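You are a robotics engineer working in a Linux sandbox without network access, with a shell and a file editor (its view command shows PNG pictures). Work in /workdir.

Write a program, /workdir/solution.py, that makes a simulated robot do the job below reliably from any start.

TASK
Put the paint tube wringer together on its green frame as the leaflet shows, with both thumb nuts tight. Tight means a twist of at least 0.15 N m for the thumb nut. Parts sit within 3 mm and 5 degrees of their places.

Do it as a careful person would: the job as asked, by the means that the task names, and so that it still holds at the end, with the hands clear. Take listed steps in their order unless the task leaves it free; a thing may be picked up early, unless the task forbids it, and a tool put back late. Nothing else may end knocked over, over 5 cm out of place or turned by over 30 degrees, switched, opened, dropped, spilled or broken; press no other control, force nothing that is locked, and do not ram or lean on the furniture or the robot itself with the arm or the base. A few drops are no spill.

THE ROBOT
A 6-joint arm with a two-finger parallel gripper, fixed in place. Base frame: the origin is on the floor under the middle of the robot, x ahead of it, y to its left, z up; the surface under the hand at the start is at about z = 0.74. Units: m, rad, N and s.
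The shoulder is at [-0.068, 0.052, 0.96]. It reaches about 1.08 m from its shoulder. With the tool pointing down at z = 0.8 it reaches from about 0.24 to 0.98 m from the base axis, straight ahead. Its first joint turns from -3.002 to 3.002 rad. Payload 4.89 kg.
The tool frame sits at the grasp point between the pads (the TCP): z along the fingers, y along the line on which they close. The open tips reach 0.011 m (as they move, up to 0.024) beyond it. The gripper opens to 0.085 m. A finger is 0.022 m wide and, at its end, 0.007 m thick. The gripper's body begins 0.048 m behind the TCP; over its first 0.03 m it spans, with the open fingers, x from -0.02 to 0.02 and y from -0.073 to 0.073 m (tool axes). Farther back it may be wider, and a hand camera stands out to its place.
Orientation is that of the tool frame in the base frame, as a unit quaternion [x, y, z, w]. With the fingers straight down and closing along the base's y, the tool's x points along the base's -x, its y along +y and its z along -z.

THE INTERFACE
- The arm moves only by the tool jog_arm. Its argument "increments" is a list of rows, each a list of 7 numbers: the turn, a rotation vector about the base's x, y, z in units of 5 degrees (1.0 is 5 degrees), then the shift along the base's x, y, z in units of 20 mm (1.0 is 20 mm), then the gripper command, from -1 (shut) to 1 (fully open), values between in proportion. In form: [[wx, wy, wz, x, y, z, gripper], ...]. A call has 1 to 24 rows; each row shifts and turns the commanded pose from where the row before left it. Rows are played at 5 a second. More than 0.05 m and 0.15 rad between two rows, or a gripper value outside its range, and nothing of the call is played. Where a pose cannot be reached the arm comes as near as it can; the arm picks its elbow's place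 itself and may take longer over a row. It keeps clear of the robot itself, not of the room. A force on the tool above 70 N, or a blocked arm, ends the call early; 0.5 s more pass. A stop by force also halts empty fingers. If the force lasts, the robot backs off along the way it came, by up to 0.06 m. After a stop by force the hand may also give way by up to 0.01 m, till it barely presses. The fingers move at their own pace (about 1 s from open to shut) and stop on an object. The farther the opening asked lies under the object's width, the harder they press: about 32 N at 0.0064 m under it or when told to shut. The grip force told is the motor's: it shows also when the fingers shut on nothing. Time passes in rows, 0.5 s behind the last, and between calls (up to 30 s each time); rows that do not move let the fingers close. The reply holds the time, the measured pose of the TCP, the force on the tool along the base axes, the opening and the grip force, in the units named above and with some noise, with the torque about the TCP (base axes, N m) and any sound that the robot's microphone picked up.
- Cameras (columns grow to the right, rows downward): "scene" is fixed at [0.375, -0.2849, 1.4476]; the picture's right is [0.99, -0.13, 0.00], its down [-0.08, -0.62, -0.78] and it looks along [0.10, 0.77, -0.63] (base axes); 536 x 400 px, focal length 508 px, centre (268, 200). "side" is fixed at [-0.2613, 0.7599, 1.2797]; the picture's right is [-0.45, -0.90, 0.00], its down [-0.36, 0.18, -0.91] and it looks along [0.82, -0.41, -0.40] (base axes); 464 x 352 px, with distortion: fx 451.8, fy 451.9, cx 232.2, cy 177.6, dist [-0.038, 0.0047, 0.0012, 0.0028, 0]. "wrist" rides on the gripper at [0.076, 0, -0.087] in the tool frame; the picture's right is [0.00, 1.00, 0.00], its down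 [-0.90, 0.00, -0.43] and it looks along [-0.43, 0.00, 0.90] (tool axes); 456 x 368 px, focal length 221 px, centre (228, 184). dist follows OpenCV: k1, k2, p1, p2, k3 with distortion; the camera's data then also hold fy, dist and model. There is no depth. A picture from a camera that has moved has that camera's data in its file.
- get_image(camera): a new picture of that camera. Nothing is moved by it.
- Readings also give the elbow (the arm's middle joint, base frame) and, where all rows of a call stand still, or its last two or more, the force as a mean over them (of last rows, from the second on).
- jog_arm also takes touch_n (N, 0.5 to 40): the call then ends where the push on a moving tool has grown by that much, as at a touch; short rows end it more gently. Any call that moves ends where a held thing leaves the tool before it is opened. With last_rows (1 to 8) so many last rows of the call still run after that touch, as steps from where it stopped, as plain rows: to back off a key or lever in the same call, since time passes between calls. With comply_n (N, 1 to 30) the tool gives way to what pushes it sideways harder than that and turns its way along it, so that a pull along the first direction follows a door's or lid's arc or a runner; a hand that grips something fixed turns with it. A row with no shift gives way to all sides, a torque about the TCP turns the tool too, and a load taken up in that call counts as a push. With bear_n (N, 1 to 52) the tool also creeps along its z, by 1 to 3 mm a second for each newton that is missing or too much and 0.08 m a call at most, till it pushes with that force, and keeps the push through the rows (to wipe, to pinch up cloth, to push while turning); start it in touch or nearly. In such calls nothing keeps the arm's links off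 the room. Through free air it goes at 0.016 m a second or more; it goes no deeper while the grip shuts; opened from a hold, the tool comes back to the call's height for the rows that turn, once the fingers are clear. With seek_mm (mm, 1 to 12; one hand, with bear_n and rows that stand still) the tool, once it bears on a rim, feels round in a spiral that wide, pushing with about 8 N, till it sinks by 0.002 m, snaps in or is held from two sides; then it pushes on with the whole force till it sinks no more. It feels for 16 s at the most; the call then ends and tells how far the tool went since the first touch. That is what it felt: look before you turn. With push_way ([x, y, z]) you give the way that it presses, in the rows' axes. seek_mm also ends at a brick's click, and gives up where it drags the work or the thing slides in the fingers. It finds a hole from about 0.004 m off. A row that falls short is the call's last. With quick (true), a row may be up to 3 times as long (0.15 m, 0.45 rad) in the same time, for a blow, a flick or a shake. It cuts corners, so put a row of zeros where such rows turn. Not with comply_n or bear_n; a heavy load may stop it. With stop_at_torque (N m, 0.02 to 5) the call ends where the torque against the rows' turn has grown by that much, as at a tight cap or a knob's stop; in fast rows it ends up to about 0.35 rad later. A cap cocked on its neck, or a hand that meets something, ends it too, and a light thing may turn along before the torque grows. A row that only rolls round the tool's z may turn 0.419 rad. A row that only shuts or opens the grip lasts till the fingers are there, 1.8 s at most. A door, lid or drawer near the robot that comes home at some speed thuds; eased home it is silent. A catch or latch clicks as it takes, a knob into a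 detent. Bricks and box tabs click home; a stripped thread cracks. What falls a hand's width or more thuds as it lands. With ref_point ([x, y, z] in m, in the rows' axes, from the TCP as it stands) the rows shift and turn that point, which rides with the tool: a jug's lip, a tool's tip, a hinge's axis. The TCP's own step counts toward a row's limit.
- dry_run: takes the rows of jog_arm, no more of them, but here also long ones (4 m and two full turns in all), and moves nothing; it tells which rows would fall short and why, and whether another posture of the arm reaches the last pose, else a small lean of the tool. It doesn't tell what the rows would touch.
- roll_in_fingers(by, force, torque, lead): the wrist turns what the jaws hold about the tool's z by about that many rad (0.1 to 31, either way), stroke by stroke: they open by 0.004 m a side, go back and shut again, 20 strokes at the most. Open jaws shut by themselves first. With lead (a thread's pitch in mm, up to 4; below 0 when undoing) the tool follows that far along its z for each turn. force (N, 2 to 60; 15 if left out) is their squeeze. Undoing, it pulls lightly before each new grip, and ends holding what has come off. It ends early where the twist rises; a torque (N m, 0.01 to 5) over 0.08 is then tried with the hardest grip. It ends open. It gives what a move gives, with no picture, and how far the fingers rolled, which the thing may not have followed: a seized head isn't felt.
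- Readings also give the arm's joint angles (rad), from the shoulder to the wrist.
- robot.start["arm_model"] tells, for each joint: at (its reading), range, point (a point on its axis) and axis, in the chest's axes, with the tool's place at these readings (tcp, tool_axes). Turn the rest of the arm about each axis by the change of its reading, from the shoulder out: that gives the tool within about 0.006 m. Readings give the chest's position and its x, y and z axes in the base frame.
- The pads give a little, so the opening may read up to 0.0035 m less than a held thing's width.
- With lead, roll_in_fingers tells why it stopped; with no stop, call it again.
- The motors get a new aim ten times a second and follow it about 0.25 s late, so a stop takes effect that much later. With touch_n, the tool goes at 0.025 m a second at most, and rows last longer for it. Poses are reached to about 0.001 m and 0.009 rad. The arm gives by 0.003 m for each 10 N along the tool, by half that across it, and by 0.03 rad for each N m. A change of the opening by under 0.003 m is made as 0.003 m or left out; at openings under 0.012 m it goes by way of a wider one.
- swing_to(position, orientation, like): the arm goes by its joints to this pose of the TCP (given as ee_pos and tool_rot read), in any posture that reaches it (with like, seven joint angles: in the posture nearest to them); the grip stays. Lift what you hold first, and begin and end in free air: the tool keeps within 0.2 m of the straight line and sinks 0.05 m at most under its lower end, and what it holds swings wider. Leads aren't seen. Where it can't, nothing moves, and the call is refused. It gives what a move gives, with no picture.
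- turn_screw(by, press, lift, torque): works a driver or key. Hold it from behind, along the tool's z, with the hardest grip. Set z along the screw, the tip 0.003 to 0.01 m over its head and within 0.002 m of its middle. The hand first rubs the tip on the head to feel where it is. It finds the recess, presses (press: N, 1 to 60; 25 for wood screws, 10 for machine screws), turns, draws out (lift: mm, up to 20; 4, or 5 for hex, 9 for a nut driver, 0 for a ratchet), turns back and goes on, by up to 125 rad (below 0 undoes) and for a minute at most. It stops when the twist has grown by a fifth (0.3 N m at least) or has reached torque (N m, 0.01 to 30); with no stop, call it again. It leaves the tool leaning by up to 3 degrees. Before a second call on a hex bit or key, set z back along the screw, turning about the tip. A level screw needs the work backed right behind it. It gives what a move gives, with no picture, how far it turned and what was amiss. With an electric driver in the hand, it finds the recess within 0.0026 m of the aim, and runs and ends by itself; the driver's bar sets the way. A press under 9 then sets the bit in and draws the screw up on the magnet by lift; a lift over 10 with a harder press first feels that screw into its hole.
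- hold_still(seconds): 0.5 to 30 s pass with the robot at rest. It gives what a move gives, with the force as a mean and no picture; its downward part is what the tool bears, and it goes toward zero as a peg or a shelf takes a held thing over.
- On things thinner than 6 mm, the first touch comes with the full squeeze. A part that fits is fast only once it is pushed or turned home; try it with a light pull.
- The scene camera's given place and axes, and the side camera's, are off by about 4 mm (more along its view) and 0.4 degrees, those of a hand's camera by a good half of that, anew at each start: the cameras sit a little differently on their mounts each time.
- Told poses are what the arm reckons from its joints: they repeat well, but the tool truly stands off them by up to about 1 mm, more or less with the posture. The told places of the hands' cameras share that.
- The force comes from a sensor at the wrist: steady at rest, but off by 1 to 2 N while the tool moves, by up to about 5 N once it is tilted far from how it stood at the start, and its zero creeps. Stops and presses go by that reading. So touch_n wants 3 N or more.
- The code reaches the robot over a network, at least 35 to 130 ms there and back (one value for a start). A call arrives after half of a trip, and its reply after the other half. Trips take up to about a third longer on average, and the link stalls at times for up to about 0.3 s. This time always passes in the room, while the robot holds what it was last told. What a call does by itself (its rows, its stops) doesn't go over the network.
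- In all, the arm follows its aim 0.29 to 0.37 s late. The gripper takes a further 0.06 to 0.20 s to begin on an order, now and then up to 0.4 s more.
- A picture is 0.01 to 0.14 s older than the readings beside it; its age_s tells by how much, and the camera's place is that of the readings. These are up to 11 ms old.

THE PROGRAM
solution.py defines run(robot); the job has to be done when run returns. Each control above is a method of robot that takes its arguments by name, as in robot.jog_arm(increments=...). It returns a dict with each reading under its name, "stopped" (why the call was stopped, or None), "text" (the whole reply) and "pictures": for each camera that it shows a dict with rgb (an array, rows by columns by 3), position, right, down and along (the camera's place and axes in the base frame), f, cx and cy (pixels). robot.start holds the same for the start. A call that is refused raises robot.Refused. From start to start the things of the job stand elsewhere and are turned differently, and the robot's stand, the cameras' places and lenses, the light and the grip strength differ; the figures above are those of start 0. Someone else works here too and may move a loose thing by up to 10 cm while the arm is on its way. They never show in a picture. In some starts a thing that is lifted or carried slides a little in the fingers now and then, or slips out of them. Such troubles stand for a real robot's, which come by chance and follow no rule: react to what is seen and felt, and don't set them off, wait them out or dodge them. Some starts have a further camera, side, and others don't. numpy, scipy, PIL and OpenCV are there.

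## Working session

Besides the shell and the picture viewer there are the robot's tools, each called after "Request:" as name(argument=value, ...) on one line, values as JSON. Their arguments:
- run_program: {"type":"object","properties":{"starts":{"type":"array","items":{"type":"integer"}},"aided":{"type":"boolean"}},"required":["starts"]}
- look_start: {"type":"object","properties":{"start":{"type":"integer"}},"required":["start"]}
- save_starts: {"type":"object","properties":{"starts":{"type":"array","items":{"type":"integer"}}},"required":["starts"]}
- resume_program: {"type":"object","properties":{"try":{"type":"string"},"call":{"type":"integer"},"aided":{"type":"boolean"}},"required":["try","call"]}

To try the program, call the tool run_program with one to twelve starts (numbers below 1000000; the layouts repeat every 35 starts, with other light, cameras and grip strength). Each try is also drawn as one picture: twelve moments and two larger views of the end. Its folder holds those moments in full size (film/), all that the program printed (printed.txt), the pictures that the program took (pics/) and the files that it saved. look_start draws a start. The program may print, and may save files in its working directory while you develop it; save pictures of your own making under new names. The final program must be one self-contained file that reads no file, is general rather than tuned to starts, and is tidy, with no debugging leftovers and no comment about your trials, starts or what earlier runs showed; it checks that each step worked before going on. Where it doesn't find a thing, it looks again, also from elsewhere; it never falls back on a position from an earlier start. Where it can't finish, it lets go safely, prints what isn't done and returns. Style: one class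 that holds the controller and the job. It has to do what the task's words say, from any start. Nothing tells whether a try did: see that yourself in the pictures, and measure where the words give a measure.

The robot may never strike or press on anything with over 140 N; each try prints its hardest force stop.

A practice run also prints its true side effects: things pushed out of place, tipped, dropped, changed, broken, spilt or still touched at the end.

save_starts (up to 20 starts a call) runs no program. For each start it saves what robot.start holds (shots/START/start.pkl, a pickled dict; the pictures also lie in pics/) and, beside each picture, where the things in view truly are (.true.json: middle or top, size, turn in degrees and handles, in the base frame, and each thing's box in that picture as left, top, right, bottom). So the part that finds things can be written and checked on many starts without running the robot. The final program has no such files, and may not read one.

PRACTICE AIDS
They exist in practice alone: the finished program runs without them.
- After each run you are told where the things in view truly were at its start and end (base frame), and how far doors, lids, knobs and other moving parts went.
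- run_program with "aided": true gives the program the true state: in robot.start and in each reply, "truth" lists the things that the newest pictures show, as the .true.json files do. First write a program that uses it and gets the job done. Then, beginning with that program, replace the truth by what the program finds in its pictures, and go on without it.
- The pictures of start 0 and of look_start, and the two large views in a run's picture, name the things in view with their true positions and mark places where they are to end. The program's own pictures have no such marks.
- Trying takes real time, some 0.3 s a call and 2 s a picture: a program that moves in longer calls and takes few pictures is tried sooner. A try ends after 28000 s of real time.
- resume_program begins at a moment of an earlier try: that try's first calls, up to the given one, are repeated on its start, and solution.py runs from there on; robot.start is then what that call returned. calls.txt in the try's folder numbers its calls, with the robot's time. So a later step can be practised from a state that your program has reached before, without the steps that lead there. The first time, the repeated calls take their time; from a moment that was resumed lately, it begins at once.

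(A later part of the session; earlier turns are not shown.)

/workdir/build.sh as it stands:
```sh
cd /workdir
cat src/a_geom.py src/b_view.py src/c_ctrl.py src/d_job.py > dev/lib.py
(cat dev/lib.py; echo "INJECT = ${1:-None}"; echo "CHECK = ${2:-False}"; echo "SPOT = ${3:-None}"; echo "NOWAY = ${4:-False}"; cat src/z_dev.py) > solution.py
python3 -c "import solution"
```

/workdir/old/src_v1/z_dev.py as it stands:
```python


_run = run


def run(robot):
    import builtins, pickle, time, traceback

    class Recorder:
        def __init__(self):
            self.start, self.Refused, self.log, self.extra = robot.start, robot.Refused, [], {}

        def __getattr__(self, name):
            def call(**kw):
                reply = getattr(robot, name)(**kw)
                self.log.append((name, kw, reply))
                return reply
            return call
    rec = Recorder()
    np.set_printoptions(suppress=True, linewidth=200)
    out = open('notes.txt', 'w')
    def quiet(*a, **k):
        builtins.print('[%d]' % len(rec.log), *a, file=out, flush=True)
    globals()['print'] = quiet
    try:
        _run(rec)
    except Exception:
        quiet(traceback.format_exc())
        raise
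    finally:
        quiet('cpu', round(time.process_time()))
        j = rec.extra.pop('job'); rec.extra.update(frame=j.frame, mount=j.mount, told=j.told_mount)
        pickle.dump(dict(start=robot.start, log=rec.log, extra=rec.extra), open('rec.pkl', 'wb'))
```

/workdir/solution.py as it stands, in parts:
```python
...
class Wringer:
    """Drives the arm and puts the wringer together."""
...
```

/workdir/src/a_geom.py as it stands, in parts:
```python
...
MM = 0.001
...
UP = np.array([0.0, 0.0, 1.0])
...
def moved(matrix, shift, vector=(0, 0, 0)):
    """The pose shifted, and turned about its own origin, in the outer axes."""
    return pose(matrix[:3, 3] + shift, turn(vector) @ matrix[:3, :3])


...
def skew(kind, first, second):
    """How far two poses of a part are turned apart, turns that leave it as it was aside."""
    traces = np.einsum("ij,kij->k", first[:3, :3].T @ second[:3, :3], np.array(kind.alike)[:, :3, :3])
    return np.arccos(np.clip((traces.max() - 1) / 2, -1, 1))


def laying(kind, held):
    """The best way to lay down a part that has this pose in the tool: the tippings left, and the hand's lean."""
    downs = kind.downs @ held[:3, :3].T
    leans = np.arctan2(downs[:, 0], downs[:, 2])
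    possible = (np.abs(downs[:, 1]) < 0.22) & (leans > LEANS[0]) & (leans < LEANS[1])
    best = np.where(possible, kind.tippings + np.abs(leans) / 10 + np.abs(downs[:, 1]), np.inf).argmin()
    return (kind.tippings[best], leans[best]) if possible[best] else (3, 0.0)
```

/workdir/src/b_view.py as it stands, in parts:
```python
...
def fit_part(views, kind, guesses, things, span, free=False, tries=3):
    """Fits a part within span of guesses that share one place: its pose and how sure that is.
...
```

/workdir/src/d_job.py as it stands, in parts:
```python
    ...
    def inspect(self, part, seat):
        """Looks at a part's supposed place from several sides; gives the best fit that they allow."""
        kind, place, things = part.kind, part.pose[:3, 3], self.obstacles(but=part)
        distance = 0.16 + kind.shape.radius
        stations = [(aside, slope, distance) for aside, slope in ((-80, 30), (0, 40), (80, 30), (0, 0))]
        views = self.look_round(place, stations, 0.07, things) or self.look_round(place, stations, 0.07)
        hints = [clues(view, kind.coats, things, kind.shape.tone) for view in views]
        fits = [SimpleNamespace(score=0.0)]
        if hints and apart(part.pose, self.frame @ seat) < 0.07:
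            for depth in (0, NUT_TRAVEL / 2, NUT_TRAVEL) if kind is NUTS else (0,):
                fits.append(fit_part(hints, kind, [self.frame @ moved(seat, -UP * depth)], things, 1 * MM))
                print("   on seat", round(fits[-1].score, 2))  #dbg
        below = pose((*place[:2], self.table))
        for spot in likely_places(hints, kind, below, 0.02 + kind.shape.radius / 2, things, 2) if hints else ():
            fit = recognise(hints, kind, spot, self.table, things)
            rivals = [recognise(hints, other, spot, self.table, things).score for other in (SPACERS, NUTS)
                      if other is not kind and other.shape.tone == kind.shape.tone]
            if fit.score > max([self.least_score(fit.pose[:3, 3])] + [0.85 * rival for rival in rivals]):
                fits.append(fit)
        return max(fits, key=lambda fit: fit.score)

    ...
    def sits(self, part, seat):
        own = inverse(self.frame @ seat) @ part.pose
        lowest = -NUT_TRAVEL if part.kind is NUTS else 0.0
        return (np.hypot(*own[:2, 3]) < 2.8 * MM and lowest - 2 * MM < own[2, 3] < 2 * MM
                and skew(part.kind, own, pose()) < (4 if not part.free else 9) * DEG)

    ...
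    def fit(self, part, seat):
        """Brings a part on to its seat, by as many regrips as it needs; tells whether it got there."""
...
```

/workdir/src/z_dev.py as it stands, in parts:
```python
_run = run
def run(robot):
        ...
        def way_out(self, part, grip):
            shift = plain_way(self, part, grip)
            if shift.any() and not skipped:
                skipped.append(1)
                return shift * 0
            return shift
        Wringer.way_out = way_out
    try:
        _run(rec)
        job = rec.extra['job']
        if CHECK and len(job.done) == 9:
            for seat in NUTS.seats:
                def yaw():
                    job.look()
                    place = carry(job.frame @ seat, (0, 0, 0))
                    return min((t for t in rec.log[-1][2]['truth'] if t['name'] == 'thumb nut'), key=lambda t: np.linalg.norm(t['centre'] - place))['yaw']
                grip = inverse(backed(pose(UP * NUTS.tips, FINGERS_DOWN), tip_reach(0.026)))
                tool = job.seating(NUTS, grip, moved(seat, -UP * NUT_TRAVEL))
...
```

View /workdir/v/m.png

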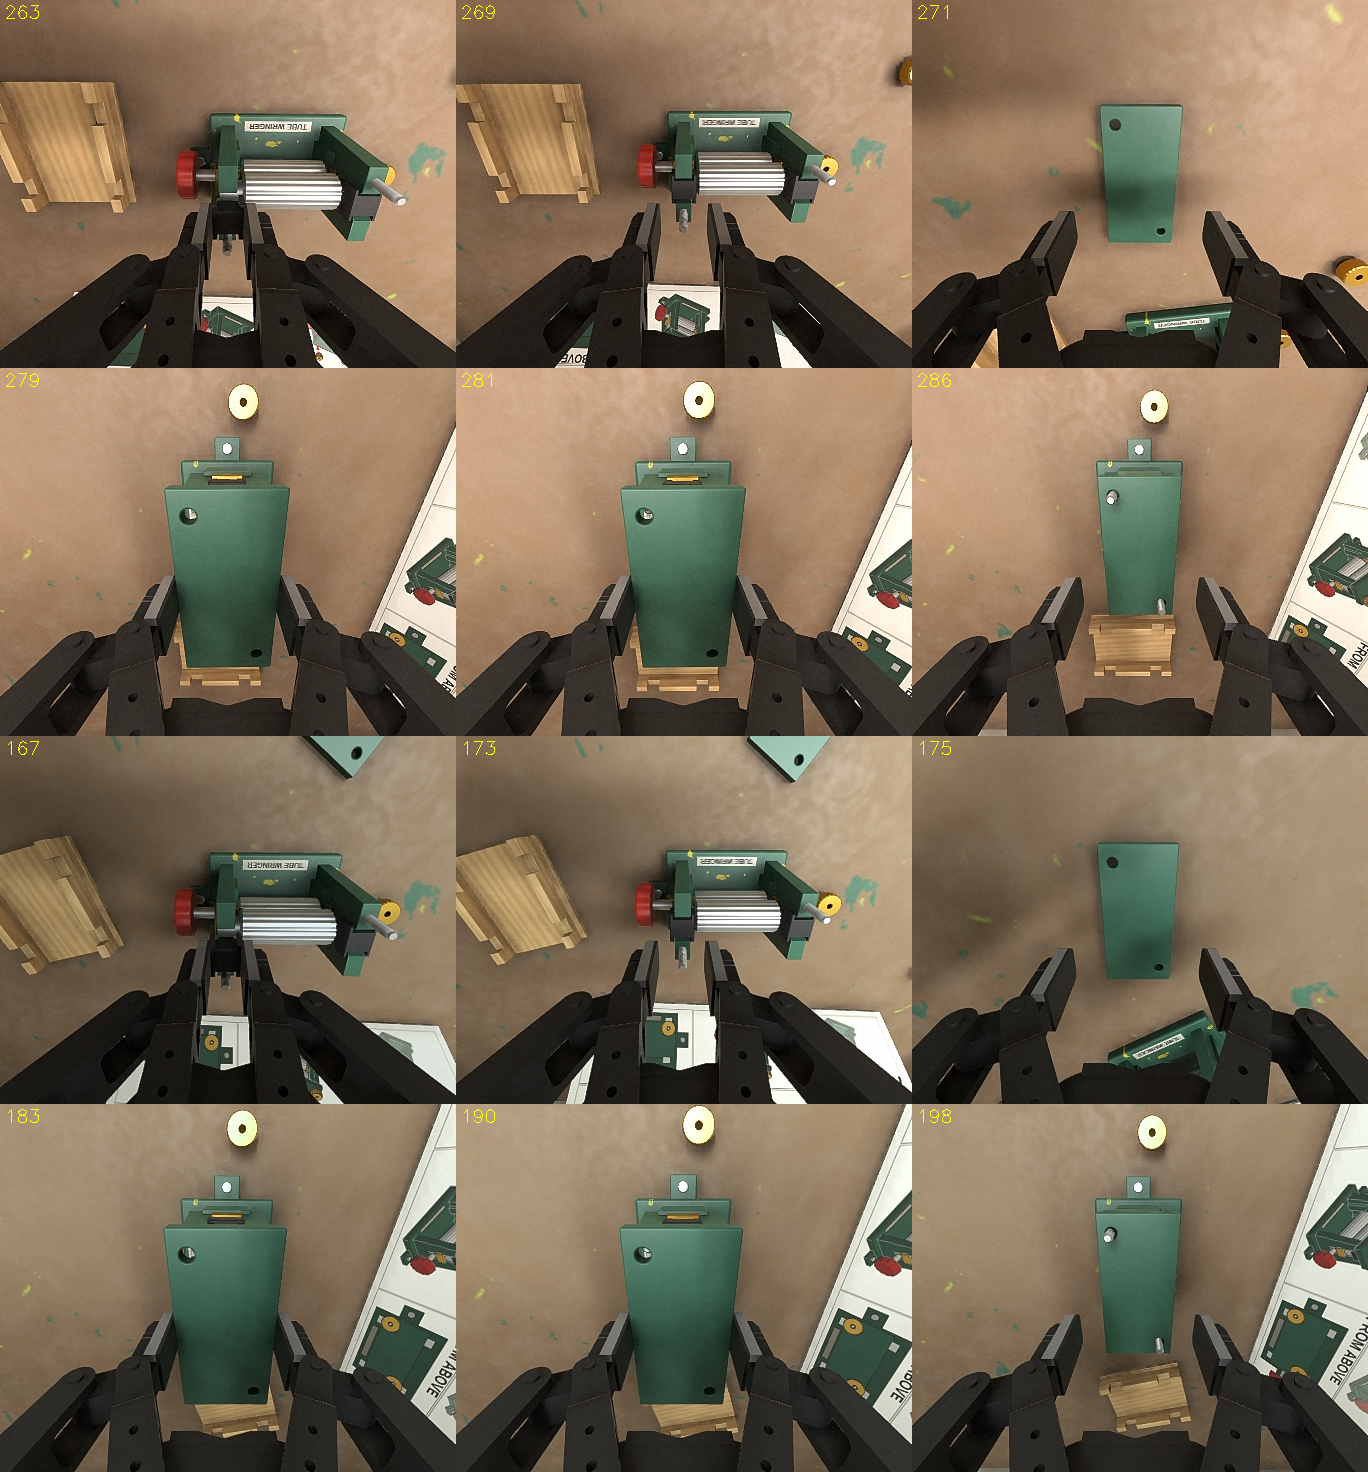

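```bash
cd /workdir; python3 - <<'E'
s=open('src/z_dev.py').read()
s=s.replace("""    try:
        _run(rec)""","""    if FORCE:
        plain_shown, forced = Wringer.shown_on, set()
        def shown_on(self, part, seat):
            result = plain_shown(self, part, seat)
            key = (len(self.done), round(seat[2, 3], 4))
            if key not in forced:
                forced.add(key)
                print('forced', part.kind.name, result)
                return False
            return result
        Wringer.shown_on = shown_on
    try:
        _run(rec)""")
open('src/z_dev.py','w').write(s)
s=open('build.sh').read()
s=s.replace('cat src/z_dev.py)','echo "FORCE = ${5:-False}"; cat src/z_dev.py)')
open('build.sh','w').write(s)
E
sh build.sh None False None False True; grep -n "^FORCE" solution.py
```

```text
1618:FORCE = True
```

Request:
run_program(starts=[1032,1016,1021], aided=true)

```text
start 1032: the program ran to its end; ended at 4490 s after 1574 calls; force stops 0; side effects: none; picture: runs/032_start1032/film.png
truly, at the start (base frame, m): drive roller middle [0.675, 0.216, 0.757], turned -173.0 degrees; upper roller middle [0.844, 0.532, 0.753], turned 62.0 degrees; brass spacer middle [0.6, 0.5, 0.746], turned -113.0 degrees; pressure block middle [0.679, 0.393, 0.747], turned -41.0 degrees; brass spacer middle [0.665, 0.708, 0.746], turned 172.0 degrees; pressure block middle [0.724, 0.326, 0.747], turned 92.0 degrees; bridge plate middle [0.547, 0.399, 0.745], turned 148.0 degrees; thumb nut middle [0.509, 0.635, 0.748], turned -154.0 degrees; thumb nut middle [0.582, 0.567, 0.748], turned -159.0 degrees; roller rest middle [0.849, 0.368, 0.753], turned -45.0 degrees
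truly, at the end (base frame, m): drive roller middle [0.727, 0.504, 0.782], turned -45.0 degrees; upper roller middle [0.714, 0.517, 0.81], turned -45.0 degrees; brass spacer middle [0.682, 0.548, 0.796], turned -45.0 degrees; pressure block middle [0.682, 0.548, 0.825], turned -45.0 degrees; brass spacer middle [0.746, 0.484, 0.796], turned 135.0 degrees; pressure block middle [0.746, 0.484, 0.825], turned 135.0 degrees; bridge plate middle [0.714, 0.515, 0.838], turned 135.0 degrees; thumb nut middle [0.509, 0.635, 0.748], turned -154.0 degrees; thumb nut middle [0.67, 0.535, 0.851], turned 170.0 degrees; roller rest middle [0.849, 0.368, 0.753], turned -45.0 degrees; leaflet middle [0.952, 0.689, 0.873], turned -44.0 degrees

start 1016: the program ran to its end; ended at 2169 s after 679 calls; force stops 0; side effects: none; picture: runs/032_start1016/film.png
truly, at the start (base frame, m): drive roller middle [0.716, 0.297, 0.757], turned -149.0 degrees; upper roller middle [0.498, 0.403, 0.753], turned 156.0 degrees; brass spacer middle [0.539, 0.651, 0.746], turned -36.0 degrees; pressure block middle [0.476, 0.79, 0.747], turned 111.0 degrees; brass spacer middle [0.493, 0.602, 0.746], turned -64.0 degrees; pressure block middle [0.441, 0.625, 0.747], turned 154.0 degrees; bridge plate middle [0.526, 0.494, 0.745], turned 137.0 degrees; thumb nut middle [0.425, 0.572, 0.748], turned -114.0 degrees; thumb nut middle [0.324, 0.626, 0.748], turned -27.0 degrees
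truly, at the end (base frame, m): drive roller middle [0.655, 0.575, 0.782], turned -45.0 degrees; upper roller middle [0.643, 0.587, 0.81], turned 135.0 degrees; brass spacer middle [0.611, 0.619, 0.796], turned -45.0 degrees; pressure block middle [0.675, 0.555, 0.825], turned 135.0 degrees; brass spacer middle [0.675, 0.555, 0.796], turned -44.0 degrees; pressure block middle [0.611, 0.619, 0.825], turned 135.0 degrees; bridge plate middle [0.643, 0.587, 0.838], turned 135.0 degrees; thumb nut middle [0.599, 0.606, 0.851], turned -156.0 degrees; thumb nut middle [0.688, 0.568, 0.851], turned -76.0 degrees; leaflet middle [0.734, 0.798, 0.873], turned -31.0 degrees; roller rest middle [0.778, 0.439, 0.753], turned -45.0 degrees

start 1021: the program ran to its end; ended at 5636 s after 2004 calls; force stops 0; side effects: none; picture: runs/032_start1021/film.png
truly, at the start (base frame, m): drive roller middle [0.655, 0.352, 0.757], turned 12.0 degrees; upper roller middle [0.756, 0.618, 0.753], turned -82.0 degrees; brass spacer middle [0.42, 0.754, 0.746], turned 131.0 degrees; pressure block middle [0.395, 0.8, 0.747], turned 166.0 degrees; brass spacer middle [0.36, 0.577, 0.746], turned 7.0 degrees; pressure block middle [0.499, 0.541, 0.747], turned -166.0 degrees; bridge plate middle [0.509, 0.398, 0.745], turned 124.0 degrees; thumb nut middle [0.485, 0.674, 0.748], turned 30.0 degrees; thumb nut middle [0.549, 0.739, 0.748], turned 102.0 degrees; roller rest middle [0.742, 0.474, 0.753], turned -45.0 degrees
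truly, at the end (base frame, m): drive roller middle [0.62, 0.61, 0.782], turned -45.0 degrees; upper roller middle [0.608, 0.622, 0.81], turned -45.0 degrees; brass spacer middle [0.64, 0.591, 0.796], turned 135.0 degrees; pressure block middle [0.639, 0.591, 0.825], turned -45.0 degrees; brass spacer middle [0.576, 0.654, 0.796], turned -45.0 degrees; pressure block middle [0.576, 0.654, 0.825], turned 135.0 degrees; bridge plate middle [0.608, 0.623, 0.838], turned -45.0 degrees; thumb nut middle [0.563, 0.642, 0.851], turned 4.0 degrees; thumb nut middle [0.549, 0.739, 0.748], turned 102.0 degrees; roller rest middle [0.742, 0.474, 0.753], turned -45.0 degrees; leaflet middle [0.861, 0.79, 0.873], turned -41.0 degrees
```

```bash
cd /workdir; grep -v -E "line up|hold |down \[|closed|sight|^\[[0-9]+\] grip" runs/032_start1016/notes.txt | cut -c1-200 | head -150
```

```text
[3] frame match 0.69 0.63
[15] label [0.   0.98]
[15] frame [643.3 587.2 740.2] -44.52 share 0.68 mount [ 76.28   1.33 -90.21] [-0.05  0.08 -0.32]
[27] found drive roller [ 259.3 -138.5   15.4] x[-0.25 -0.97  0.07] z[0.02 0.07 1.  ] doubtful  | err [ 0.1  0.7 -0.2] yaw 0 tilt 12 vs 3,3 0.5
[27] found upper roller [  24.7 -230.3   15.9] x[-0.94 -0.35 -0.01] z[-0.01 -0.    1.  ] doubtful  | err [1.4 2.7 3.1] yaw 0 tilt 0 vs 0,0 0.35
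[27] found bridge plate [ -17.5 -148.7    4.8] x[1.   0.04 0.  ] z[0. 0. 1.] seen  | err [ 0.5 -0.5  0.1] yaw 0 tilt 0 vs 0,0 0.75
[27] found brass spacer [-119.2  -28.1    6.1] x[-0.99 -0.15  0.  ] z[0. 0. 1.] seen  | err [-0.4 -0.3  0.3] yaw 0 tilt 0 vs 0,0 0.62
[27] found thumb nut [-145.  -164.3    8. ] x[ 0.71  0.7  -0.  ] z[0. 0. 1.] seen  | err [-0.3 -0.3  0.2] yaw 24 tilt 0 vs 0,0 0.6
[27] found thumb nut [-254.5 -196.5    8. ] x[ 0.71  0.7  -0.  ] z[0. 0. 1.] seen  | err [ 0.1 -0.5  0.2] yaw 27 tilt 0 vs 0,0 0.46
[27] found brass spacer [-116.9  -94.2    5.9] x[-0.94  0.34  0.  ] z[0. 0. 1.] seen  | err [0.9 0.1 0.1] yaw 0 tilt 0 vs 0,0 0.46
[27] found pressure block [-170.3 -116.     6.9] x[0.94 0.33 0.  ] z[0. 0. 1.] seen  | err [-0.4 -1.   0.1] yaw 0 tilt 0 vs 0,0 0.46
[27] found pressure block [-262.3   26.9    7.1] x[-0.92  0.38  0.  ] z[0. 0. 1.] doubtful  | err [-0.9  0.4  0.3] yaw 1 tilt 0 vs 0,0 0.39
[35]    place drive roller [0.002 0.002 0.011] 0.019
[35]    fits drive roller [0.48 0.43]
[35] inspect drive roller [ 259. -139.   15.] 0.48
[35] measured drive roller [ 259.7 -139.7   15.4] x[-0.25 -0.97  0.07] z[0.02 0.07 1.  ] measured  | err [-0.5 -0.4 -0.2] yaw 0 tilt 12 vs 3,3 0.48 0.0 0.0
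[50] insert drive roller 0 short 0.4 [-0.4  0.1] [0.2, -1.1, 6.2] [-0.25, -0.22, -0.13]
[53] height drive roller [0.55 0.52 0.49] [1.2 2.  5.3] 0.42
[53] forced drive roller True
[62]    on seat 0.54
[62]    place drive roller [ 0.062 -0.063  0.006] 0.038
[62]    fits drive roller [0.13 0.18]
[62] inspect drive roller [ 1.  0. 42.] 0.54
[62] measured drive roller [-0.4  0.7 42. ] x[1.   0.01 0.  ] z[0. 0. 1.] measured  | err [1.  0.8 0.2] yaw 0 tilt 11 vs 0,0 0.54 0.0 0.0
[83] insert brass spacer 0 short 0.3 [-0.3 -0. ] [-1.7, -0.5, 7.9] [-0.14, -0.07, 0.01]
[86] height brass spacer [0.7  0.69 0.55] [1.3 3.  6.7] 0.43
[86] forced brass spacer True
[94]    on seat 0.6
[94]    place brass spacer [0.002 0.002 0.061] 0.33
[94]    place brass spacer [ 0.002 -0.013  0.086] 0.019
[94]    fits brass spacer [0.58 0.63]
[94]    fits thumb nut [0.26]
[94]    fits brass spacer [0.2]
[94]    fits thumb nut [0.15]
[94] inspect brass spacer [-45.   0.  56.] 0.63
[94] measured brass spacer [-44.4   0.6  56.4] x[-1.    0.01 -0.  ] z[ 0.  0. -1.] measured  | err [ 0.  -0.2  0.6] yaw 0 tilt 1 vs 0,179 0.63 0.0 0.0
[109] insert brass spacer 0 short -0.1 [0.1 0.1] [-2.0, -0.2, 6.8] [-0.18, -0.06, 0.0]
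[112] height brass spacer [0.66 0.59 0.63] [-0.5  3.4  6.2] 0.34
[112] forced brass spacer False
[120]    on seat 0.61
[120]    place brass spacer [0.002 0.002 0.056] 0.323
[120]    place brass spacer [-0.013  0.007  0.081] 0.12
[120]    fits brass spacer [0.54 0.62]
[120]    fits thumb nut [0.26 0.27]
[120]    fits brass spacer [0.24]
[120]    fits thumb nut [0.23 0.26]
[120] inspect brass spacer [45.  0. 56.] 0.62
[120] measured brass spacer [44.6 -0.4 54.7] x[ 1.    0.02 -0.  ] z[ 0. -0. -1.] measured  | err [-0.2  0.7 -1. ] yaw 0 tilt 0 vs 0,179 0.62 0.0 0.0
[128]    place upper roller [-0.001 -0.001  0.006] 0.076
[128]    fits upper roller [0.4  0.36]
[128] inspect upper roller [  25. -230.   16.] 0.4
[128] measured upper roller [  25.4 -233.    13.3] x[-0.93 -0.36  0.  ] z[0. 0. 1.] measured  | err [0.  0.4 0.6] yaw 0 tilt 0 vs 0,0 0.4 0.0 0.0
[149] insert upper roller 0 short 0.7 [-0.4 -0.1] [-0.5, 0.8, -1.4] [-0.13, -0.09, 0.02]
[152] height upper roller [0.51 0.57 0.57] [1.4 3.8 4.8] 0.44
[152] forced upper roller True
[160]    on seat 0.48
[160]    place upper roller [-0.046 -0.016  0.021] 0.055
[160]    place upper roller [-0.021  0.014  0.086] 0.03
[160]    fits upper roller [0.23 0.14]
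[160]    fits upper roller [0.43]
[160] inspect upper roller [ 0.  0. 70.] 0.48
[160] measured upper roller [ 0.3 -0.  70.1] x[ 1.   -0.01  0.  ] z[0. 0. 1.] measured  | err [0.5 0.  0.3] yaw 0 tilt 7 vs 0,0 0.48 0.0 0.0
[178] insert pressure block 0 short -0.4 [ 0.2 -0.1] [-1.1, 0.2, 4.9] [-0.08, -0.15, 0.0]
[181] height pressure block [0.74 0.71 0.44] [0.2 1.1 5.6] 0.59
[181] forced pressure block True
[189]    on seat 0.41
[189]    place pressure block [-0.003  0.002  0.091] 0.201
[189]    place pressure block [-0.018  0.022  0.011] 0.06
[189]    fits pressure block [0.43 0.46]
[189]    fits pressure block [0.07 0.08 0.14 0.1 ]
[189] inspect pressure block [-45.   0.  85.] 0.46
[189] measured pressure block [-45.3   0.5  83.5] x[1.   0.01 0.  ] z[ 0. -0. -1.] measured  | err [ 0.4  0.4 -1.3] yaw 0 tilt 1 vs 0,179 0.46 0.0 0.0
[197]    place pressure block [0.002 0.002 0.006] 0.392
[197]    fits pressure block [0.5  0.21 0.17 0.43 0.51]
[197] inspect pressure block [-262.   27.    7.] 0.51
[197] measured pressure block [-262.    27.6    7.1] x[ 0.92 -0.4  -0.  ] z[-0. -0. -1.] measured  | err [-0.1  0.7  0.3] yaw 1 tilt 0 vs 0,179 0.51 0.0 0.0
[218] insert pressure block 0 short -0.4 [0.5 0.1] [-0.2, -0.3, 4.1] [0.01, 0.0, 0.01]
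[221] height pressure block [0.73 0.44 0.45] [-0.7  4.1  4.7] 0.57
[221] forced pressure block True
[229]    on seat 0.31
[229]    place pressure block [0.007 0.002 0.086] 0.159
[229]    place pressure block [-0.003 -0.028  0.056] 0.1
[229]    fits pressure block [0.17]
[229]    fits pressure block [0.14]
[229] inspect pressure block [45.  0. 85.] 0.31
[241]    place pressure block [-0.039 -0.011  0.021] 0.178
[241]    place pressure block [ 0.036 -0.028  0.091] 0.14
[241]    place pressure block [-0.021 -0.007  0.086] 0.14
[250]    place pressure block [-0.003  0.002  0.041] 0.093
[250]    place pressure block [-0.003  0.027  0.101] 0.058
[250]    fits pressure block [0.21]
[250]    fits pressure block [0.07]
[250] inspect pressure block [-20. -35.  21.] 0.31
[258]    on seat 0.28
[258]    place pressure block [ 0.002 -0.003  0.086] 0.165
[258]    place pressure block [ 0.027 -0.003  0.011] 0.106
[258]    fits pressure block [0.16]
[258]    fits pressure block [0.1  0.12 0.13 0.12]
[258] inspect pressure block [45.  5. 91.] 0.31
[258] measured pressure block [44.7 -0.2 84.9] x[1.   0.02 0.  ] z[0. 0. 1.] measured  | err [0.  0.7 0.1] yaw 1 tilt 1 vs 0,0 0.31 0.0 0.0
[278] insert bridge plate 0 short 0.4 [-0.3  0. ] [-0.6, -0.4, 3.9] [0.06, 0.14, 0.02]
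[281] height bridge plate [0.73 0.74 0.72] [0.  0.1 0.4] 0.71
[281] forced bridge plate True
[289]    on seat 0.66
[289]    place bridge plate [0.048 0.048 0.006] 0.036
[289]    place bridge plate [-0.027  0.013  0.131] 0.026
[289]    fits bridge plate [0.04 0.07 0.05 0.07 0.29]
[289]    fits bridge plate [0.56 0.66]
[289] inspect bridge plate [ 0.  0. 97.] 0.66
[289] measured bridge plate [-0.1  0.2 97.1] x[-1.  0. -0.] z[-0. -0.  1.] measured  | err [ 0.4  0.4 -0.6] yaw 0 tilt 0 vs 0,0 0.66 0.0 0.0
[306] insert thumb nut 0 short 5.5 [0.9 0.3] [-1.7, 0.9, 0.2] [-0.09, -0.07, 0.0]
[307] seek stopped in row 6: it sank and bears again, or is held from two sides; the commanded pose is now the measured one [-0.001, -0.0001, -0.0058]
[308] insert thumb nut sought short -0.3 [1.8 0.5] [-1.7, -0.2, 5.8] [-0.07, -0.09, 0.03]
[311] height thumb nut [0.59 0.65 0.24] [0.1 1.1 7.7] 0.56
[311] forced thumb nut True
[319]    on seat 0.61
[319]    on seat 0.53
[319]    on seat 0.29
[319]    place thumb nut [-0.002 -0.002  0.121] 0.281
[319]    fits thumb nut [0.41 0.41]
[319]    fits brass spacer [0.16]
[319] inspect thumb nut [-45. -18. 117.] 0.61
[319] measured thumb nut [-45.1 -17.6 116.6] x[ 0.71  0.7  -0.  ] z[0. 0. 1.] measured  | err [-0.2  0.3 -0.2] yaw 39 tilt 0 vs 0,0 0.61 0.0 0.0
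[332] insert thumb nut 0 short 0.5 [0.7 0.9] [-4.0, -1.6, -2.0] [-0.4, 0.19, 0.02]
[335] height thumb nut [0.67 0.75 0.21] [0.4 1.3 5.3] 0.64
[344] roll 18.326 7 2.3 None
[345] roll 15.708 6 4.9 None
[346] roll 3.944 4 5.8 the twist at the wrist rose to the torque asked for
[348] height thumb nut [0.67 0.7  0.32] [-0.7  0.1  6.8] 0.63
[348] forced thumb nut True
[356]    on seat 0.21
[356]    on seat 0.35
[356]    on seat 0.63
[356]    place thumb nut [-0.002 -0.002  0.116] 0.279
[356]    fits thumb nut [0.39 0.44]
[356]    fits brass spacer [0.17]
[356] inspect thumb nut [-45. -18. 111.] 0.63
[356] measured thumb nut [-45.1 -17.5 110.6] x[ 0.71  0.7  -0.  ] z[0. 0. 1.] measured  | err [-0.1  0.4 -0.1] yaw -24 tilt 0 vs 0,0 0.63 0.0 0.0
[372]    on seat 0.23
[372]    on seat 0.31
[372]    on seat 0.62
[372]    place thumb nut [-0.002 -0.002  0.116] 0.266
[372]    fits thumb nut [0.41 0.43]
[372]    fits brass spacer [0.19]
[372] inspect thumb nut [-45. -18. 111.] 0.62
[372] measured thumb nut [-45.1 -17.6 110.6] x[ 0.71  0.7  -0.  ] z[0. 0. 1.] measured  | err [-0.2  0.3 -0.2] yaw -24 tilt 0 vs 0,0 0.62 0.0 0.0
[388]    on seat 0.21
[388]    on seat 0.3
[388]    on seat 0.64
[388]    place thumb nut [ 0.003 -0.002  0.116] 0.283
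```

```bash
cd /workdir; cat runs/032_start1032/printed.txt runs/032_start1021/printed.txt; grep -E "forced|on seat|measured|clear|height|roll " runs/032_start1032/notes.txt | cut -c1-170 | head -130
```

```text
[34] measured drive roller [ 195.8 -225.6   15.8] x[-0.62 -0.78  0.07] z[0.04 0.05 1.  ] measured  | err [-0.1  0.2  0.1] yaw 0 tilt 10 vs 3,3 0.54 0.0 0.0
[54] height drive roller [0.67 0.66 0.63] [0.7 1.2 5.2] 0.53
[54] forced drive roller True
[63]    on seat 0.66
[63] measured drive roller [ 0.6  0.1 41.9] x[1.   0.01 0.  ] z[0. 0. 1.] measured  | err [-0.1 -0.5 -0. ] yaw 0 tilt 7 vs 0,0 0.66 0.0 0.0
[85] height brass spacer [0.84 0.77 0.61] [0.1 2.6 5.6] 0.57
[85] forced brass spacer True
[93]    on seat 0.65
[93] measured brass spacer [-44.9   0.1  54.9] x[-1.  0. -0.] z[ 0.  0. -1.] measured  | err [ 0.4 -0.  -1. ] yaw 0 tilt 0 vs 0,179 0.68 0.0 0.0
[115] height brass spacer [0.65 0.66 0.57] [-0.1  2.6  6. ] 0.38
[115] forced brass spacer True
[123]    on seat 0.63
[123] measured brass spacer [45.   0.4 54.8] x[ 1.   -0.01  0.  ] z[ 0. -0. -1.] measured  | err [ 0.1  0.5 -1.1] yaw 0 tilt 0 vs 0,179 0.66 0.0 0.0
[131] measured upper roller [ 80.4 103.3  13.1] x[-0.3   0.95  0.  ] z[0. 0. 1.] measured  | err [-0.  -0.   0.2] yaw 0 tilt 0 vs 0,0 0.67 0.0 0.0
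[147] height upper roller [0.64 0.6  0.58] [-0.1  1.5  5.7] 0.56
[147] forced upper roller True
[155]    on seat 0.58
[155] measured upper roller [-0.5  0.6 69.9] x[1. 0. 0.] z[0. 0. 1.] measured  | err [ 0.1 -0.2 -0. ] yaw 0 tilt 8 vs 0,0 0.58 0.0 0.0
[178] height pressure block [0.81 0.63 0.63] [-0.   4.2  4.7] 0.68
[178] forced pressure block True
[186]    on seat 0.51
[186] measured pressure block [-45.1   0.2  83.7] x[-1.   -0.03 -0.  ] z[-0.  0. -1.] measured  | err [-0.7  0.2 -1.2] yaw 1 tilt 0 vs 0,179 0.54 0.0 0.0
[204] height pressure block [0.68 0.69 0.47] [-0.4  0.2  5.2] 0.56
[204] forced pressure block True
[212]    on seat 0.4
[212] measured pressure block [44.7  0.5 83. ] x[-1.   -0.01  0.  ] z[-0.  0. -1.] measured  | err [-0.1 -0.2 -1.9] yaw 0 tilt 0 vs 0,179 0.42 0.0 0.0
[228] height pressure block [0.78 0.5  0.52] [-0.5  4.5  5.1] 0.62
[267] measured bridge plate [-13.9 -86.4   4.9] x[-1.  -0.1 -0. ] z[-0. -0.  1.] measured  | err [-1. -0. -0.] yaw 0 tilt 0 vs 0,0 0.83 0.0 0.0
[290] height bridge plate [0.76 0.75 0.69] [1.1 1.  2. ] 0.73
[290] forced bridge plate True
[298]    on seat 0.78
[298] measured bridge plate [ 0.4  0.  97.2] x[ 1. -0.  0.] z[0. 0. 1.] measured  | err [ 0.3 -0.2 -0.7] yaw 0 tilt 0 vs 0,0 0.78 0.0 0.0
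[320] measured thumb nut [-130.3  -58.2    7.4] x[-0.99  0.08 -0.07] z[-0.07  0.01  1.  ] measured free | err [-0.2 -0.6 -0.5] yaw 15 tilt 0 vs -3,3 0.64 0.0 0.0
[339] measured thumb nut [-144.3 -109.2    7.9] x[ 0.71  0.71 -0.  ] z[0. 0. 1.] measured  | err [-1.1  0.3  0. ] yaw -22 tilt 0 vs 0,0 0.67 0.0 0.0
[360] height thumb nut [0.67 0.7  0.3 ] [-0.3  0.3  7.4] 0.63
[360] forced thumb nut True
[368]    on seat 0.62
[368]    on seat 0.61
[368]    on seat 0.29
[368] measured thumb nut [-45.1 -17.9 115.8] x[ 0.55  0.84 -0.  ] z[0. 0. 1.] measured  | err [-0.5  0.4 -1.1] yaw -6 tilt 0 vs 0,0 0.72 0.0 0.0
[377] roll 18.326 7 1.6 None
[378] roll 15.708 6 3.0 None
[379] roll 4.102 4 3.3 the twist at the wrist rose to the torque asked for
[381] height thumb nut [0.78 0.74 0.32] [-0.9  0.   7. ] 0.73
[381] forced thumb nut True
[389]    on seat 0.27
[389]    on seat 0.38
[389]    on seat 0.62
[389] measured thumb nut [-45.3 -18.5 110.7] x[ 0.71  0.71 -0.  ] z[0. 0. 1.] measured  | err [-1.   0.1 -0.2] yaw 11 tilt 0 vs 0,0 0.62 0.0 0.0
[418]    on seat 0.26
[418]    on seat 0.39
[418]    on seat 0.53
[418] measured thumb nut [-45.3 -18.4 110.7] x[ 0.71  0.71 -0.  ] z[0. 0. 1.] measured  | err [-0.9  0.2 -0.2] yaw 11 tilt 0 vs 0,0 0.53 0.0 0.0
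[434]    on seat 0.27
[434]    on seat 0.39
[434]    on seat 0.65
[434] measured thumb nut [-45.4 -18.4 110.8] x[ 0.71  0.71 -0.  ] z[0. 0. 1.] measured  | err [-1.   0.3 -0.2] yaw 11 tilt 0 vs 0,0 0.65 0.0 0.0
[463]    on seat 0.27
[463]    on seat 0.38
[463]    on seat 0.6
[463] measured thumb nut [-45.3 -18.6 110.8] x[ 0.71  0.71 -0.  ] z[0. 0. 1.] measured  | err [-1.1  0.1 -0.1] yaw 11 tilt 0 vs 0,0 0.6 0.0 0.0
[492]    on seat 0.26
[492]    on seat 0.34
[492]    on seat 0.58
[492] measured thumb nut [-45.2 -18.4 110.7] x[ 0.71  0.71 -0.  ] z[0. 0. 1.] measured  | err [-0.9  0.2 -0.2] yaw 11 tilt 0 vs 0,0 0.58 0.0 0.0
[521]    on seat 0.27
[521]    on seat 0.35
[521]    on seat 0.6
[521] measured thumb nut [-45.2 -18.2 110.7] x[ 0.71  0.71 -0.  ] z[0. 0. 1.] measured  | err [-0.8  0.3 -0.2] yaw 11 tilt 0 vs 0,0 0.6 0.0 0.0
[537]    on seat 0.26
[537]    on seat 0.36
[537]    on seat 0.59
[537] measured thumb nut [-45.3 -18.6 110.8] x[ 0.71  0.71 -0.  ] z[0. 0. 1.] measured  | err [-1.1  0.1 -0.1] yaw 10 tilt 0 vs 0,0 0.59 0.0 0.0
[553]    on seat 0.27
[553]    on seat 0.36
[553]    on seat 0.59
[553] measured thumb nut [-45.5 -18.5 110.7] x[ 0.71  0.71 -0.  ] z[0. 0. 1.] measured  | err [-1.2  0.3 -0.2] yaw 10 tilt 0 vs 0,0 0.59 0.0 0.0
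[553] drag thumb nut [-45.5 -18.5 110.7] x[ 0.71  0.71 -0.  ] z[0. 0. 1.] measured  | err [-1.2  0.3 -0.2] yaw 10 tilt 0 vs 0,0 way [ 0. -1.  0.] tilt 0
[565]    on seat 0.24
[565]    on seat 0.37
[565]    on seat 0.71
[565] measured thumb nut [-45.1 -18.3 110.7] x[ 0.71  0.71 -0.  ] z[0. 0. 1.] measured  | err [-0.8  0.2 -0.2] yaw 10 tilt 0 vs 0,0 0.71 0.0 0.0
[594]    on seat 0.26
[594]    on seat 0.36
[594]    on seat 0.54
[594] measured thumb nut [-45.3 -18.3 110.7] x[ 0.71  0.71 -0.  ] z[0. 0. 1.] measured  | err [-0.9  0.3 -0.2] yaw 10 tilt 0 vs 0,0 0.54 0.0 0.0
[611]    on seat 0.26
[611]    on seat 0.36
[611]    on seat 0.63
[611] measured thumb nut [-45.2 -18.4 110.7] x[ 0.71  0.71 -0.  ] z[0. 0. 1.] measured  | err [-0.9  0.1 -0.2] yaw 10 tilt 0 vs 0,0 0.63 0.0 0.0
[640]    on seat 0.29
[640]    on seat 0.38
[640]    on seat 0.6
[640] measured thumb nut [-45.4 -18.5 110.7] x[ 0.71  0.71 -0.  ] z[0. 0. 1.] measured  | err [-1.1  0.2 -0.2] yaw 10 tilt 0 vs 0,0 0.6 0.0 0.0
[669]    on seat 0.28
[669]    on seat 0.39
[669]    on seat 0.62
[669] measured thumb nut [-45.1 -18.6 110.7] x[ 0.71  0.71 -0.  ] z[0. 0. 1.] measured  | err [-1.  -0.1 -0.2] yaw 10 tilt 0 vs 0,0 0.62 0.0 0.0
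[698]    on seat 0.27
[698]    on seat 0.42
[698]    on seat 0.59
[698] measured thumb nut [-45.3 -18.5 110.8] x[ 0.71  0.71 -0.  ] z[0. 0. 1.] measured  | err [-1.   0.1 -0.1] yaw 10 tilt 0 vs 0,0 0.59 0.0 0.0
[727]    on seat 0.28
[727]    on seat 0.39
[727]    on seat 0.61
[727] measured thumb nut [-45.3 -18.6 110.8] x[ 0.71  0.71 -0.  ] z[0. 0. 1.] measured  | err [-1.1  0.1 -0.1] yaw 10 tilt 0 vs 0,0 0.61 0.0 0.0
[756]    on seat 0.26
[756]    on seat 0.34
[756]    on seat 0.57
[756] measured thumb nut [-45.1 -18.4 110.7] x[ 0.71  0.71 -0.  ] z[0. 0. 1.] measured  | err [-0.8  0.1 -0.2] yaw 10 tilt 0 vs 0,0 0.57 0.0 0.0
[785]    on seat 0.28
[785]    on seat 0.38
[785]    on seat 0.59
[785] measured thumb nut [-45.2 -18.3 110.7] x[ 0.71  0.71 -0.  ] z[0. 0. 1.] measured  | err [-0.8  0.3 -0.2] yaw 10 tilt 0 vs 0,0 0.59 0.0 0.0
[814]    on seat 0.28
[814]    on seat 0.36
[814]    on seat 0.6
[814] measured thumb nut [-45.4 -18.5 110.7] x[ 0.71  0.71 -0.  ] z[0. 0. 1.] measured  | err [-1.1  0.2 -0.2] yaw 11 tilt 0 vs 0,0 0.6 0.0 0.0
[843]    on seat 0.25
[843]    on seat 0.39
[843]    on seat 0.59
[843] measured thumb nut [-45.3 -18.5 110.8] x[ 0.71  0.71 -0.  ] z[0. 0. 1.] measured  | err [-1.1  0.1 -0.1] yaw 10 tilt 0 vs 0,0 0.59 0.0 0.0
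[872]    on seat 0.27
[872]    on seat 0.38
[872]    on seat 0.65
[872] measured thumb nut [-45.2 -18.5 110.7] x[ 0.71  0.71 -0.  ] z[0. 0. 1.] measured  | err [-1.   0.1 -0.2] yaw 10 tilt 0 vs 0,0 0.65 0.0 0.0
[880] clear thumb nut
[888]    on seat 0.26
[888]    on seat 0.38
[888]    on seat 0.6
```

```bash
cd /workdir; python3 - <<'E'
s=open('src/a_geom.py').read()
old=s[s.index('    traces = np.einsum("ij,kij->k"'):s.index('def laying(')]
new='''    turns = first[:3, :3].T @ second[:3, :3] @ np.array(kind.alike)[:, :3, :3]
    cosines = (np.einsum("kii->k", turns) - 1) / 2 if kind.spin is None else turns[:, kind.spin, kind.spin]
    return np.arccos(np.clip(cosines.max(), -1, 1))


'''
s=s.replace(old,new)
open('src/a_geom.py','w').write(s)
s=open('src/d_job.py').read()
s=s.replace('''                fits.append(fit_part(hints, kind, [self.frame @ moved(seat, -UP * depth)], things, 1 * MM))
                print("   on seat", round(fits[-1].score, 2))  #dbg
''','''                fit = fit_part(hints, kind, [self.frame @ moved(seat, -UP * depth)], things, 1 * MM)
                print("   on seat", round(fit.score, 2))  #dbg
                if fit.score > 0.8 * kind.proof:
                    fits.append(fit)
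''')
s=s.replace("lowest - 2 * MM < own[2, 3] < 2 * MM","lowest - 3 * MM < own[2, 3] < 2 * MM")
open('src/d_job.py','w').write(s)
E
grep -E "forced|on seat|measured|clear|height|roll |lost|drag" runs/032_start1021/notes.txt | cut -c1-170 | head -60; echo; tail -25 runs/032_start1021/notes.txt | cut -c1-170; echo;  tail -12 runs/032_start1032/notes.txt | cut -c1-170
```

```text
[34] measured drive roller [ 215.9 -172.1   15.5] x[0.55 0.83 0.07] z[-0.04 -0.06  1.  ] measured  | err [ 0.4 -0.4  0. ] yaw 0 tilt 12 vs 3,3 0.55 0.0 0.0
[51] height drive roller [0.68 0.56 0.54] [-0.3  2.9  4.3] 0.62
[51] forced drive roller True
[59]    on seat 0.65
[59] measured drive roller [ 1.4  0.3 41.7] x[1. 0. 0.] z[0. 0. 1.] measured  | err [ 0.1 -0.7  0.1] yaw 0 tilt 11 vs 0,0 0.65 0.0 0.0
[81] height brass spacer [0.66 0.64 0.68] [0.6 2.  6.7] 0.37
[81] forced brass spacer True
[89]    on seat 0.67
[89] measured brass spacer [-45.   -0.5  56. ] x[-1.    0.01 -0.  ] z[0. 0. 1.] measured  | err [-0.6  0.   0.3] yaw 0 tilt 0 vs 0,0 0.67 0.0 0.0
[106] height brass spacer [0.76 0.71 0.49] [-0.5  0.3  6. ] 0.36
[106] forced brass spacer True
[114]    on seat 0.71
[114] measured brass spacer [44.9 -0.  56. ] x[-1. -0. -0.] z[-0.  0. -1.] measured  | err [-0.7 -0.3  0.4] yaw 0 tilt 2 vs 0,179 0.72 0.0 0.0
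[122] measured upper roller [107.3 101.9  13.1] x[-0.79  0.61  0.  ] z[0. 0. 1.] measured  | err [-0.5  0.5  0.5] yaw 0 tilt 0 vs 0,0 0.54 0.0 0.0
[141] height upper roller [0.63 0.58 0.54] [0.3 1.6 5. ] 0.54
[141] forced upper roller True
[149]    on seat 0.61
[149] measured upper roller [ 0.2  0.7 70. ] x[ 1. -0.  0.] z[0. 0. 1.] measured  | err [ 0.2 -0.2  0.4] yaw 0 tilt 5 vs 0,0 0.61 0.0 0.0
[165] height pressure block [0.86 0.63 0.61] [-1.3  4.2  4.8] 0.71
[165] forced pressure block True
[173]    on seat 0.48
[173] measured pressure block [-45.   -0.2  83.5] x[1.   0.01 0.  ] z[ 0. -0. -1.] measured  | err [-0.4  0.2 -1.1] yaw 0 tilt 2 vs 0,180 0.53 0.0 0.0
[199] height pressure block [0.71 0.48 0.47] [-0.5  4.7  5.2] 0.55
[199] forced pressure block True
[207]    on seat 0.36
[228] measured pressure block [-17.3 -19.   29.6] x[-0.39  0.74 -0.54] z[0.02 0.6  0.8 ] measured free | err [  6.  -32.7 -55. ] yaw 27 tilt 2 vs -33,36 0.39 0.0 0.0
[228] clear pressure block
[236]    on seat 0.48
[236] measured pressure block [-45.1  -0.1  83.8] x[1.   0.01 0.  ] z[ 0. -0. -1.] measured  | err [-0.3  0.3 -0.8] yaw 0 tilt 2 vs 0,179 0.52 0.0 0.0
[255] measured pressure block [ -48.  -131.     6.8] x[-1.    0.01  0.  ] z[0. 0. 1.] measured  | err [-0.1 -0.1  0.2] yaw 0 tilt 0 vs 0,0 0.67 0.0 0.0
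[263]    on seat 0.53
[263] measured upper roller [-1.3  0.6 69.9] x[1. 0. 0.] z[0. 0. 1.] measured  | err [-0.9  0.8  0.3] yaw 0 tilt 5 vs 0,0 0.53 0.0 0.0
[282] measured upper roller [-239.3 -112.8   13.4] x[-1.    0.01  0.  ] z[0. 0. 1.] measured  | err [-0.3 -0.8 -0.2] yaw 0 tilt 13 vs 0,0 0.52 0.0 0.0
[290]    on seat 0.67
[290] measured brass spacer [44.7  0.3 55.1] x[-1.   -0.01 -0.  ] z[-0. -0.  1.] measured  | err [-0.6  0.  -0.5] yaw 0 tilt 2 vs 0,0 0.73 0.0 0.0
[313] measured brass spacer [  48.5 -108.1    5.9] x[-1.    0.01  0.  ] z[0. 0. 1.] measured  | err [ 0.4 -0.3  0.2] yaw 0 tilt 0 vs 0,0 0.67 0.0 0.0
[321]    on seat 0.65
[321] measured brass spacer [-45.   -0.2  55.8] x[ 1.   -0.01  0.  ] z[0. 0. 1.] measured  | err [-0.3  0.1  0.2] yaw 0 tilt 2 vs 0,0 0.65 0.0 0.0
[340] measured brass spacer [-120.3 -202.7    5. ] x[-1.    0.03 -0.  ] z[ 0.  0. -1.] measured  | err [-0.8  0.4 -0.6] yaw 0 tilt 0 vs 0,180 0.7 0.0 0.0
[348]    on seat 0.64
[348] measured drive roller [ 1.3  0.6 41.6] x[ 1. -0.  0.] z[0. 0. 1.] measured  | err [ 0.3 -0.5 -0. ] yaw 0 tilt 9 vs 0,0 0.64 0.0 0.0
[368] measured drive roller [-264.7 -300.1   15.8] x[1.   0.   0.07] z[-0.07 -0.    1.  ] measured  | err [-0.4 -0.5  0.3] yaw 0 tilt 10 vs 3,3 0.49 0.0 0.0
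[400] measured pressure block [-191.8  -61.3    7.2] x[ 0.71 -0.7   0.  ] z[-0. -0.  1.] measured  | err [-0.3 -0.1  0.6] yaw 0 tilt 0 vs 0,0 0.65 0.0 0.0
[417] height drive roller [0.72 0.69 0.59] [0.7 1.3 5.5] 0.56
[434] height brass spacer [0.74 0.68 0.58] [-0.5  2.2  6.3] 0.41
[451] height brass spacer [0.65 0.68 0.7 ] [0.1 0.8 6.1] 0.36
[471] height upper roller [0.63 0.59 0.58] [-0.   1.7  5.4] 0.55
[490] height pressure block [0.79 0.62 0.58] [-0.9  3.9  4.5] 0.66
[507] height pressure block [0.75 0.74 0.56] [-0.   0.6  5.1] 0.58
[525] height bridge plate [0.81 0.73 0.73] [0.4 2.7 2.4] 0.79
[525] forced bridge plate True
[533]    on seat 0.74
[533] measured bridge plate [ 0.1  0.6 96.9] x[ 1. -0.  0.] z[0. 0. 1.] measured  | err [ 0.1 -0.2 -0.7] yaw 0 tilt 0 vs 0,0 0.74 0.0 0.0
[549] height thumb nut [0.66 0.68 0.29] [-0.6  0.4  7.6] 0.62
[549] forced thumb nut True
[557]    on seat 0.62
[557]    on seat 0.53
[557]    on seat 0.31
[557] measured thumb nut [-45.1 -18.2 116.2] x[-0.41 -0.91  0.  ] z[0. 0. 1.] measured  | err [-0.2 -0.5 -0.4] yaw -10 tilt 0 vs 0,0 0.67 0.0 0.0
[573] height thumb nut [0.71 0.72 0.35] [0.2 0.7 7.7] 0.67

[1951] down [-0.1  0.6 -0.3] [-0.7, -0.1, 0.5]
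[1952] closed 0.0561 27.2 [1.1, 2.6, 1.1]
[1963]    on seat 0.62
[1963]    place bridge plate [0.048 0.038 0.026] 0.069
[1963]    place bridge plate [ 0.048 -0.037  0.096] 0.018
[1963]    fits bridge plate [0.02 0.03 0.02 0.1  0.22]
[1963]    fits bridge plate [0.08 0.49 0.55]
[1963] inspect bridge plate [-1. -0. 97.] 0.62
[1963] measured bridge plate [ 0.1  0.5 97.2] x[ 1. -0.  0.] z[0. 0. 1.] measured  | err [-0.  -0.3 -0.4] yaw 0 tilt 0 vs 0,0 0.62 0.0 0.0
[1963] grip bridge plate 16 tilt 0 regrips 0 gap 13.3 width 0.056
[1965] sight bridge plate 0.63 [-0.   0.6 -0. ] 0
[1967] down [-0.2 -0.  -0.4] [-0.6, 0.3, 0.7]
[1968] closed 0.0561 27.1 [-2.6, -3.4, 2.1]
[1971] drag upper roller [ 8.5 65.4 13.3] x[-0.99  0.13  0.  ] z[0. 0. 1.] measured  | err [ 51.9  40.7 -56.3] yaw -7 tilt 8 vs 0,0 way [-0.  1.  0.] tilt 12
[1982] inspect upper roller [ 9. 65. 13.] 0.0
[1994]    place upper roller [-0.025 -0.025  0.021] 0.123
[2003]    on seat 0.37
[2003]    place upper roller [-0.001 -0.001  0.021] 0.043
[2003]    place upper roller [-0.001  0.044  0.071] 0.037
[2003]    fits upper roller [0.17 0.2 ]
[2003]    fits upper roller [0.13]
[2003] inspect upper roller [  0. -35.  21.] 0.37
[2003] measured upper roller [ 0.9 -1.1 70. ] x[1.   0.01 0.  ] z[0. 0. 1.] measured  | err [-0.5 -1.   0.4] yaw 0 tilt 8 vs 0,0 0.37 0.0 0.0
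[2003] Not done, as the pressure block wouldn't go on to its seat: pressure block, pressure block, bridge plate, thumb nut, thumb nut
[2004] cpu 1798

[1565]    fits thumb nut [0.31]
[1565]    fits brass spacer [0.22 0.21]
[1565]    fits thumb nut [0.67 0.67]
[1565] inspect brass spacer [-45.   0.  56.] 0.55
[1565] measured brass spacer [-44.8   0.1  56.1] x[ 1. -0.  0.] z[0. 0. 1.] measured  | err [ 0.5 -0.1  0.2] yaw 0 tilt 0 vs 0,0 0.55 0.0 0.0
[1573]    on seat 0.41
[1573]    place drive roller [ 0.062 -0.063  0.056] 0.059
[1573]    fits drive roller [0.15 0.15]
[1573] inspect drive roller [ 0. -0. 42.] 0.41
[1573] measured drive roller [ 0.5 -0.2 41.8] x[1.   0.01 0.  ] z[0. 0. 1.] measured  | err [-0.3 -0.6 -0.1] yaw 0 tilt 7 vs 0,0 0.41 0.0 0.0
[1573] Not done, as the upper roller wouldn't go on to its seat: upper roller, pressure block, pressure block, bridge plate, thumb nut, thumb nut
[1574] cpu 1572
```

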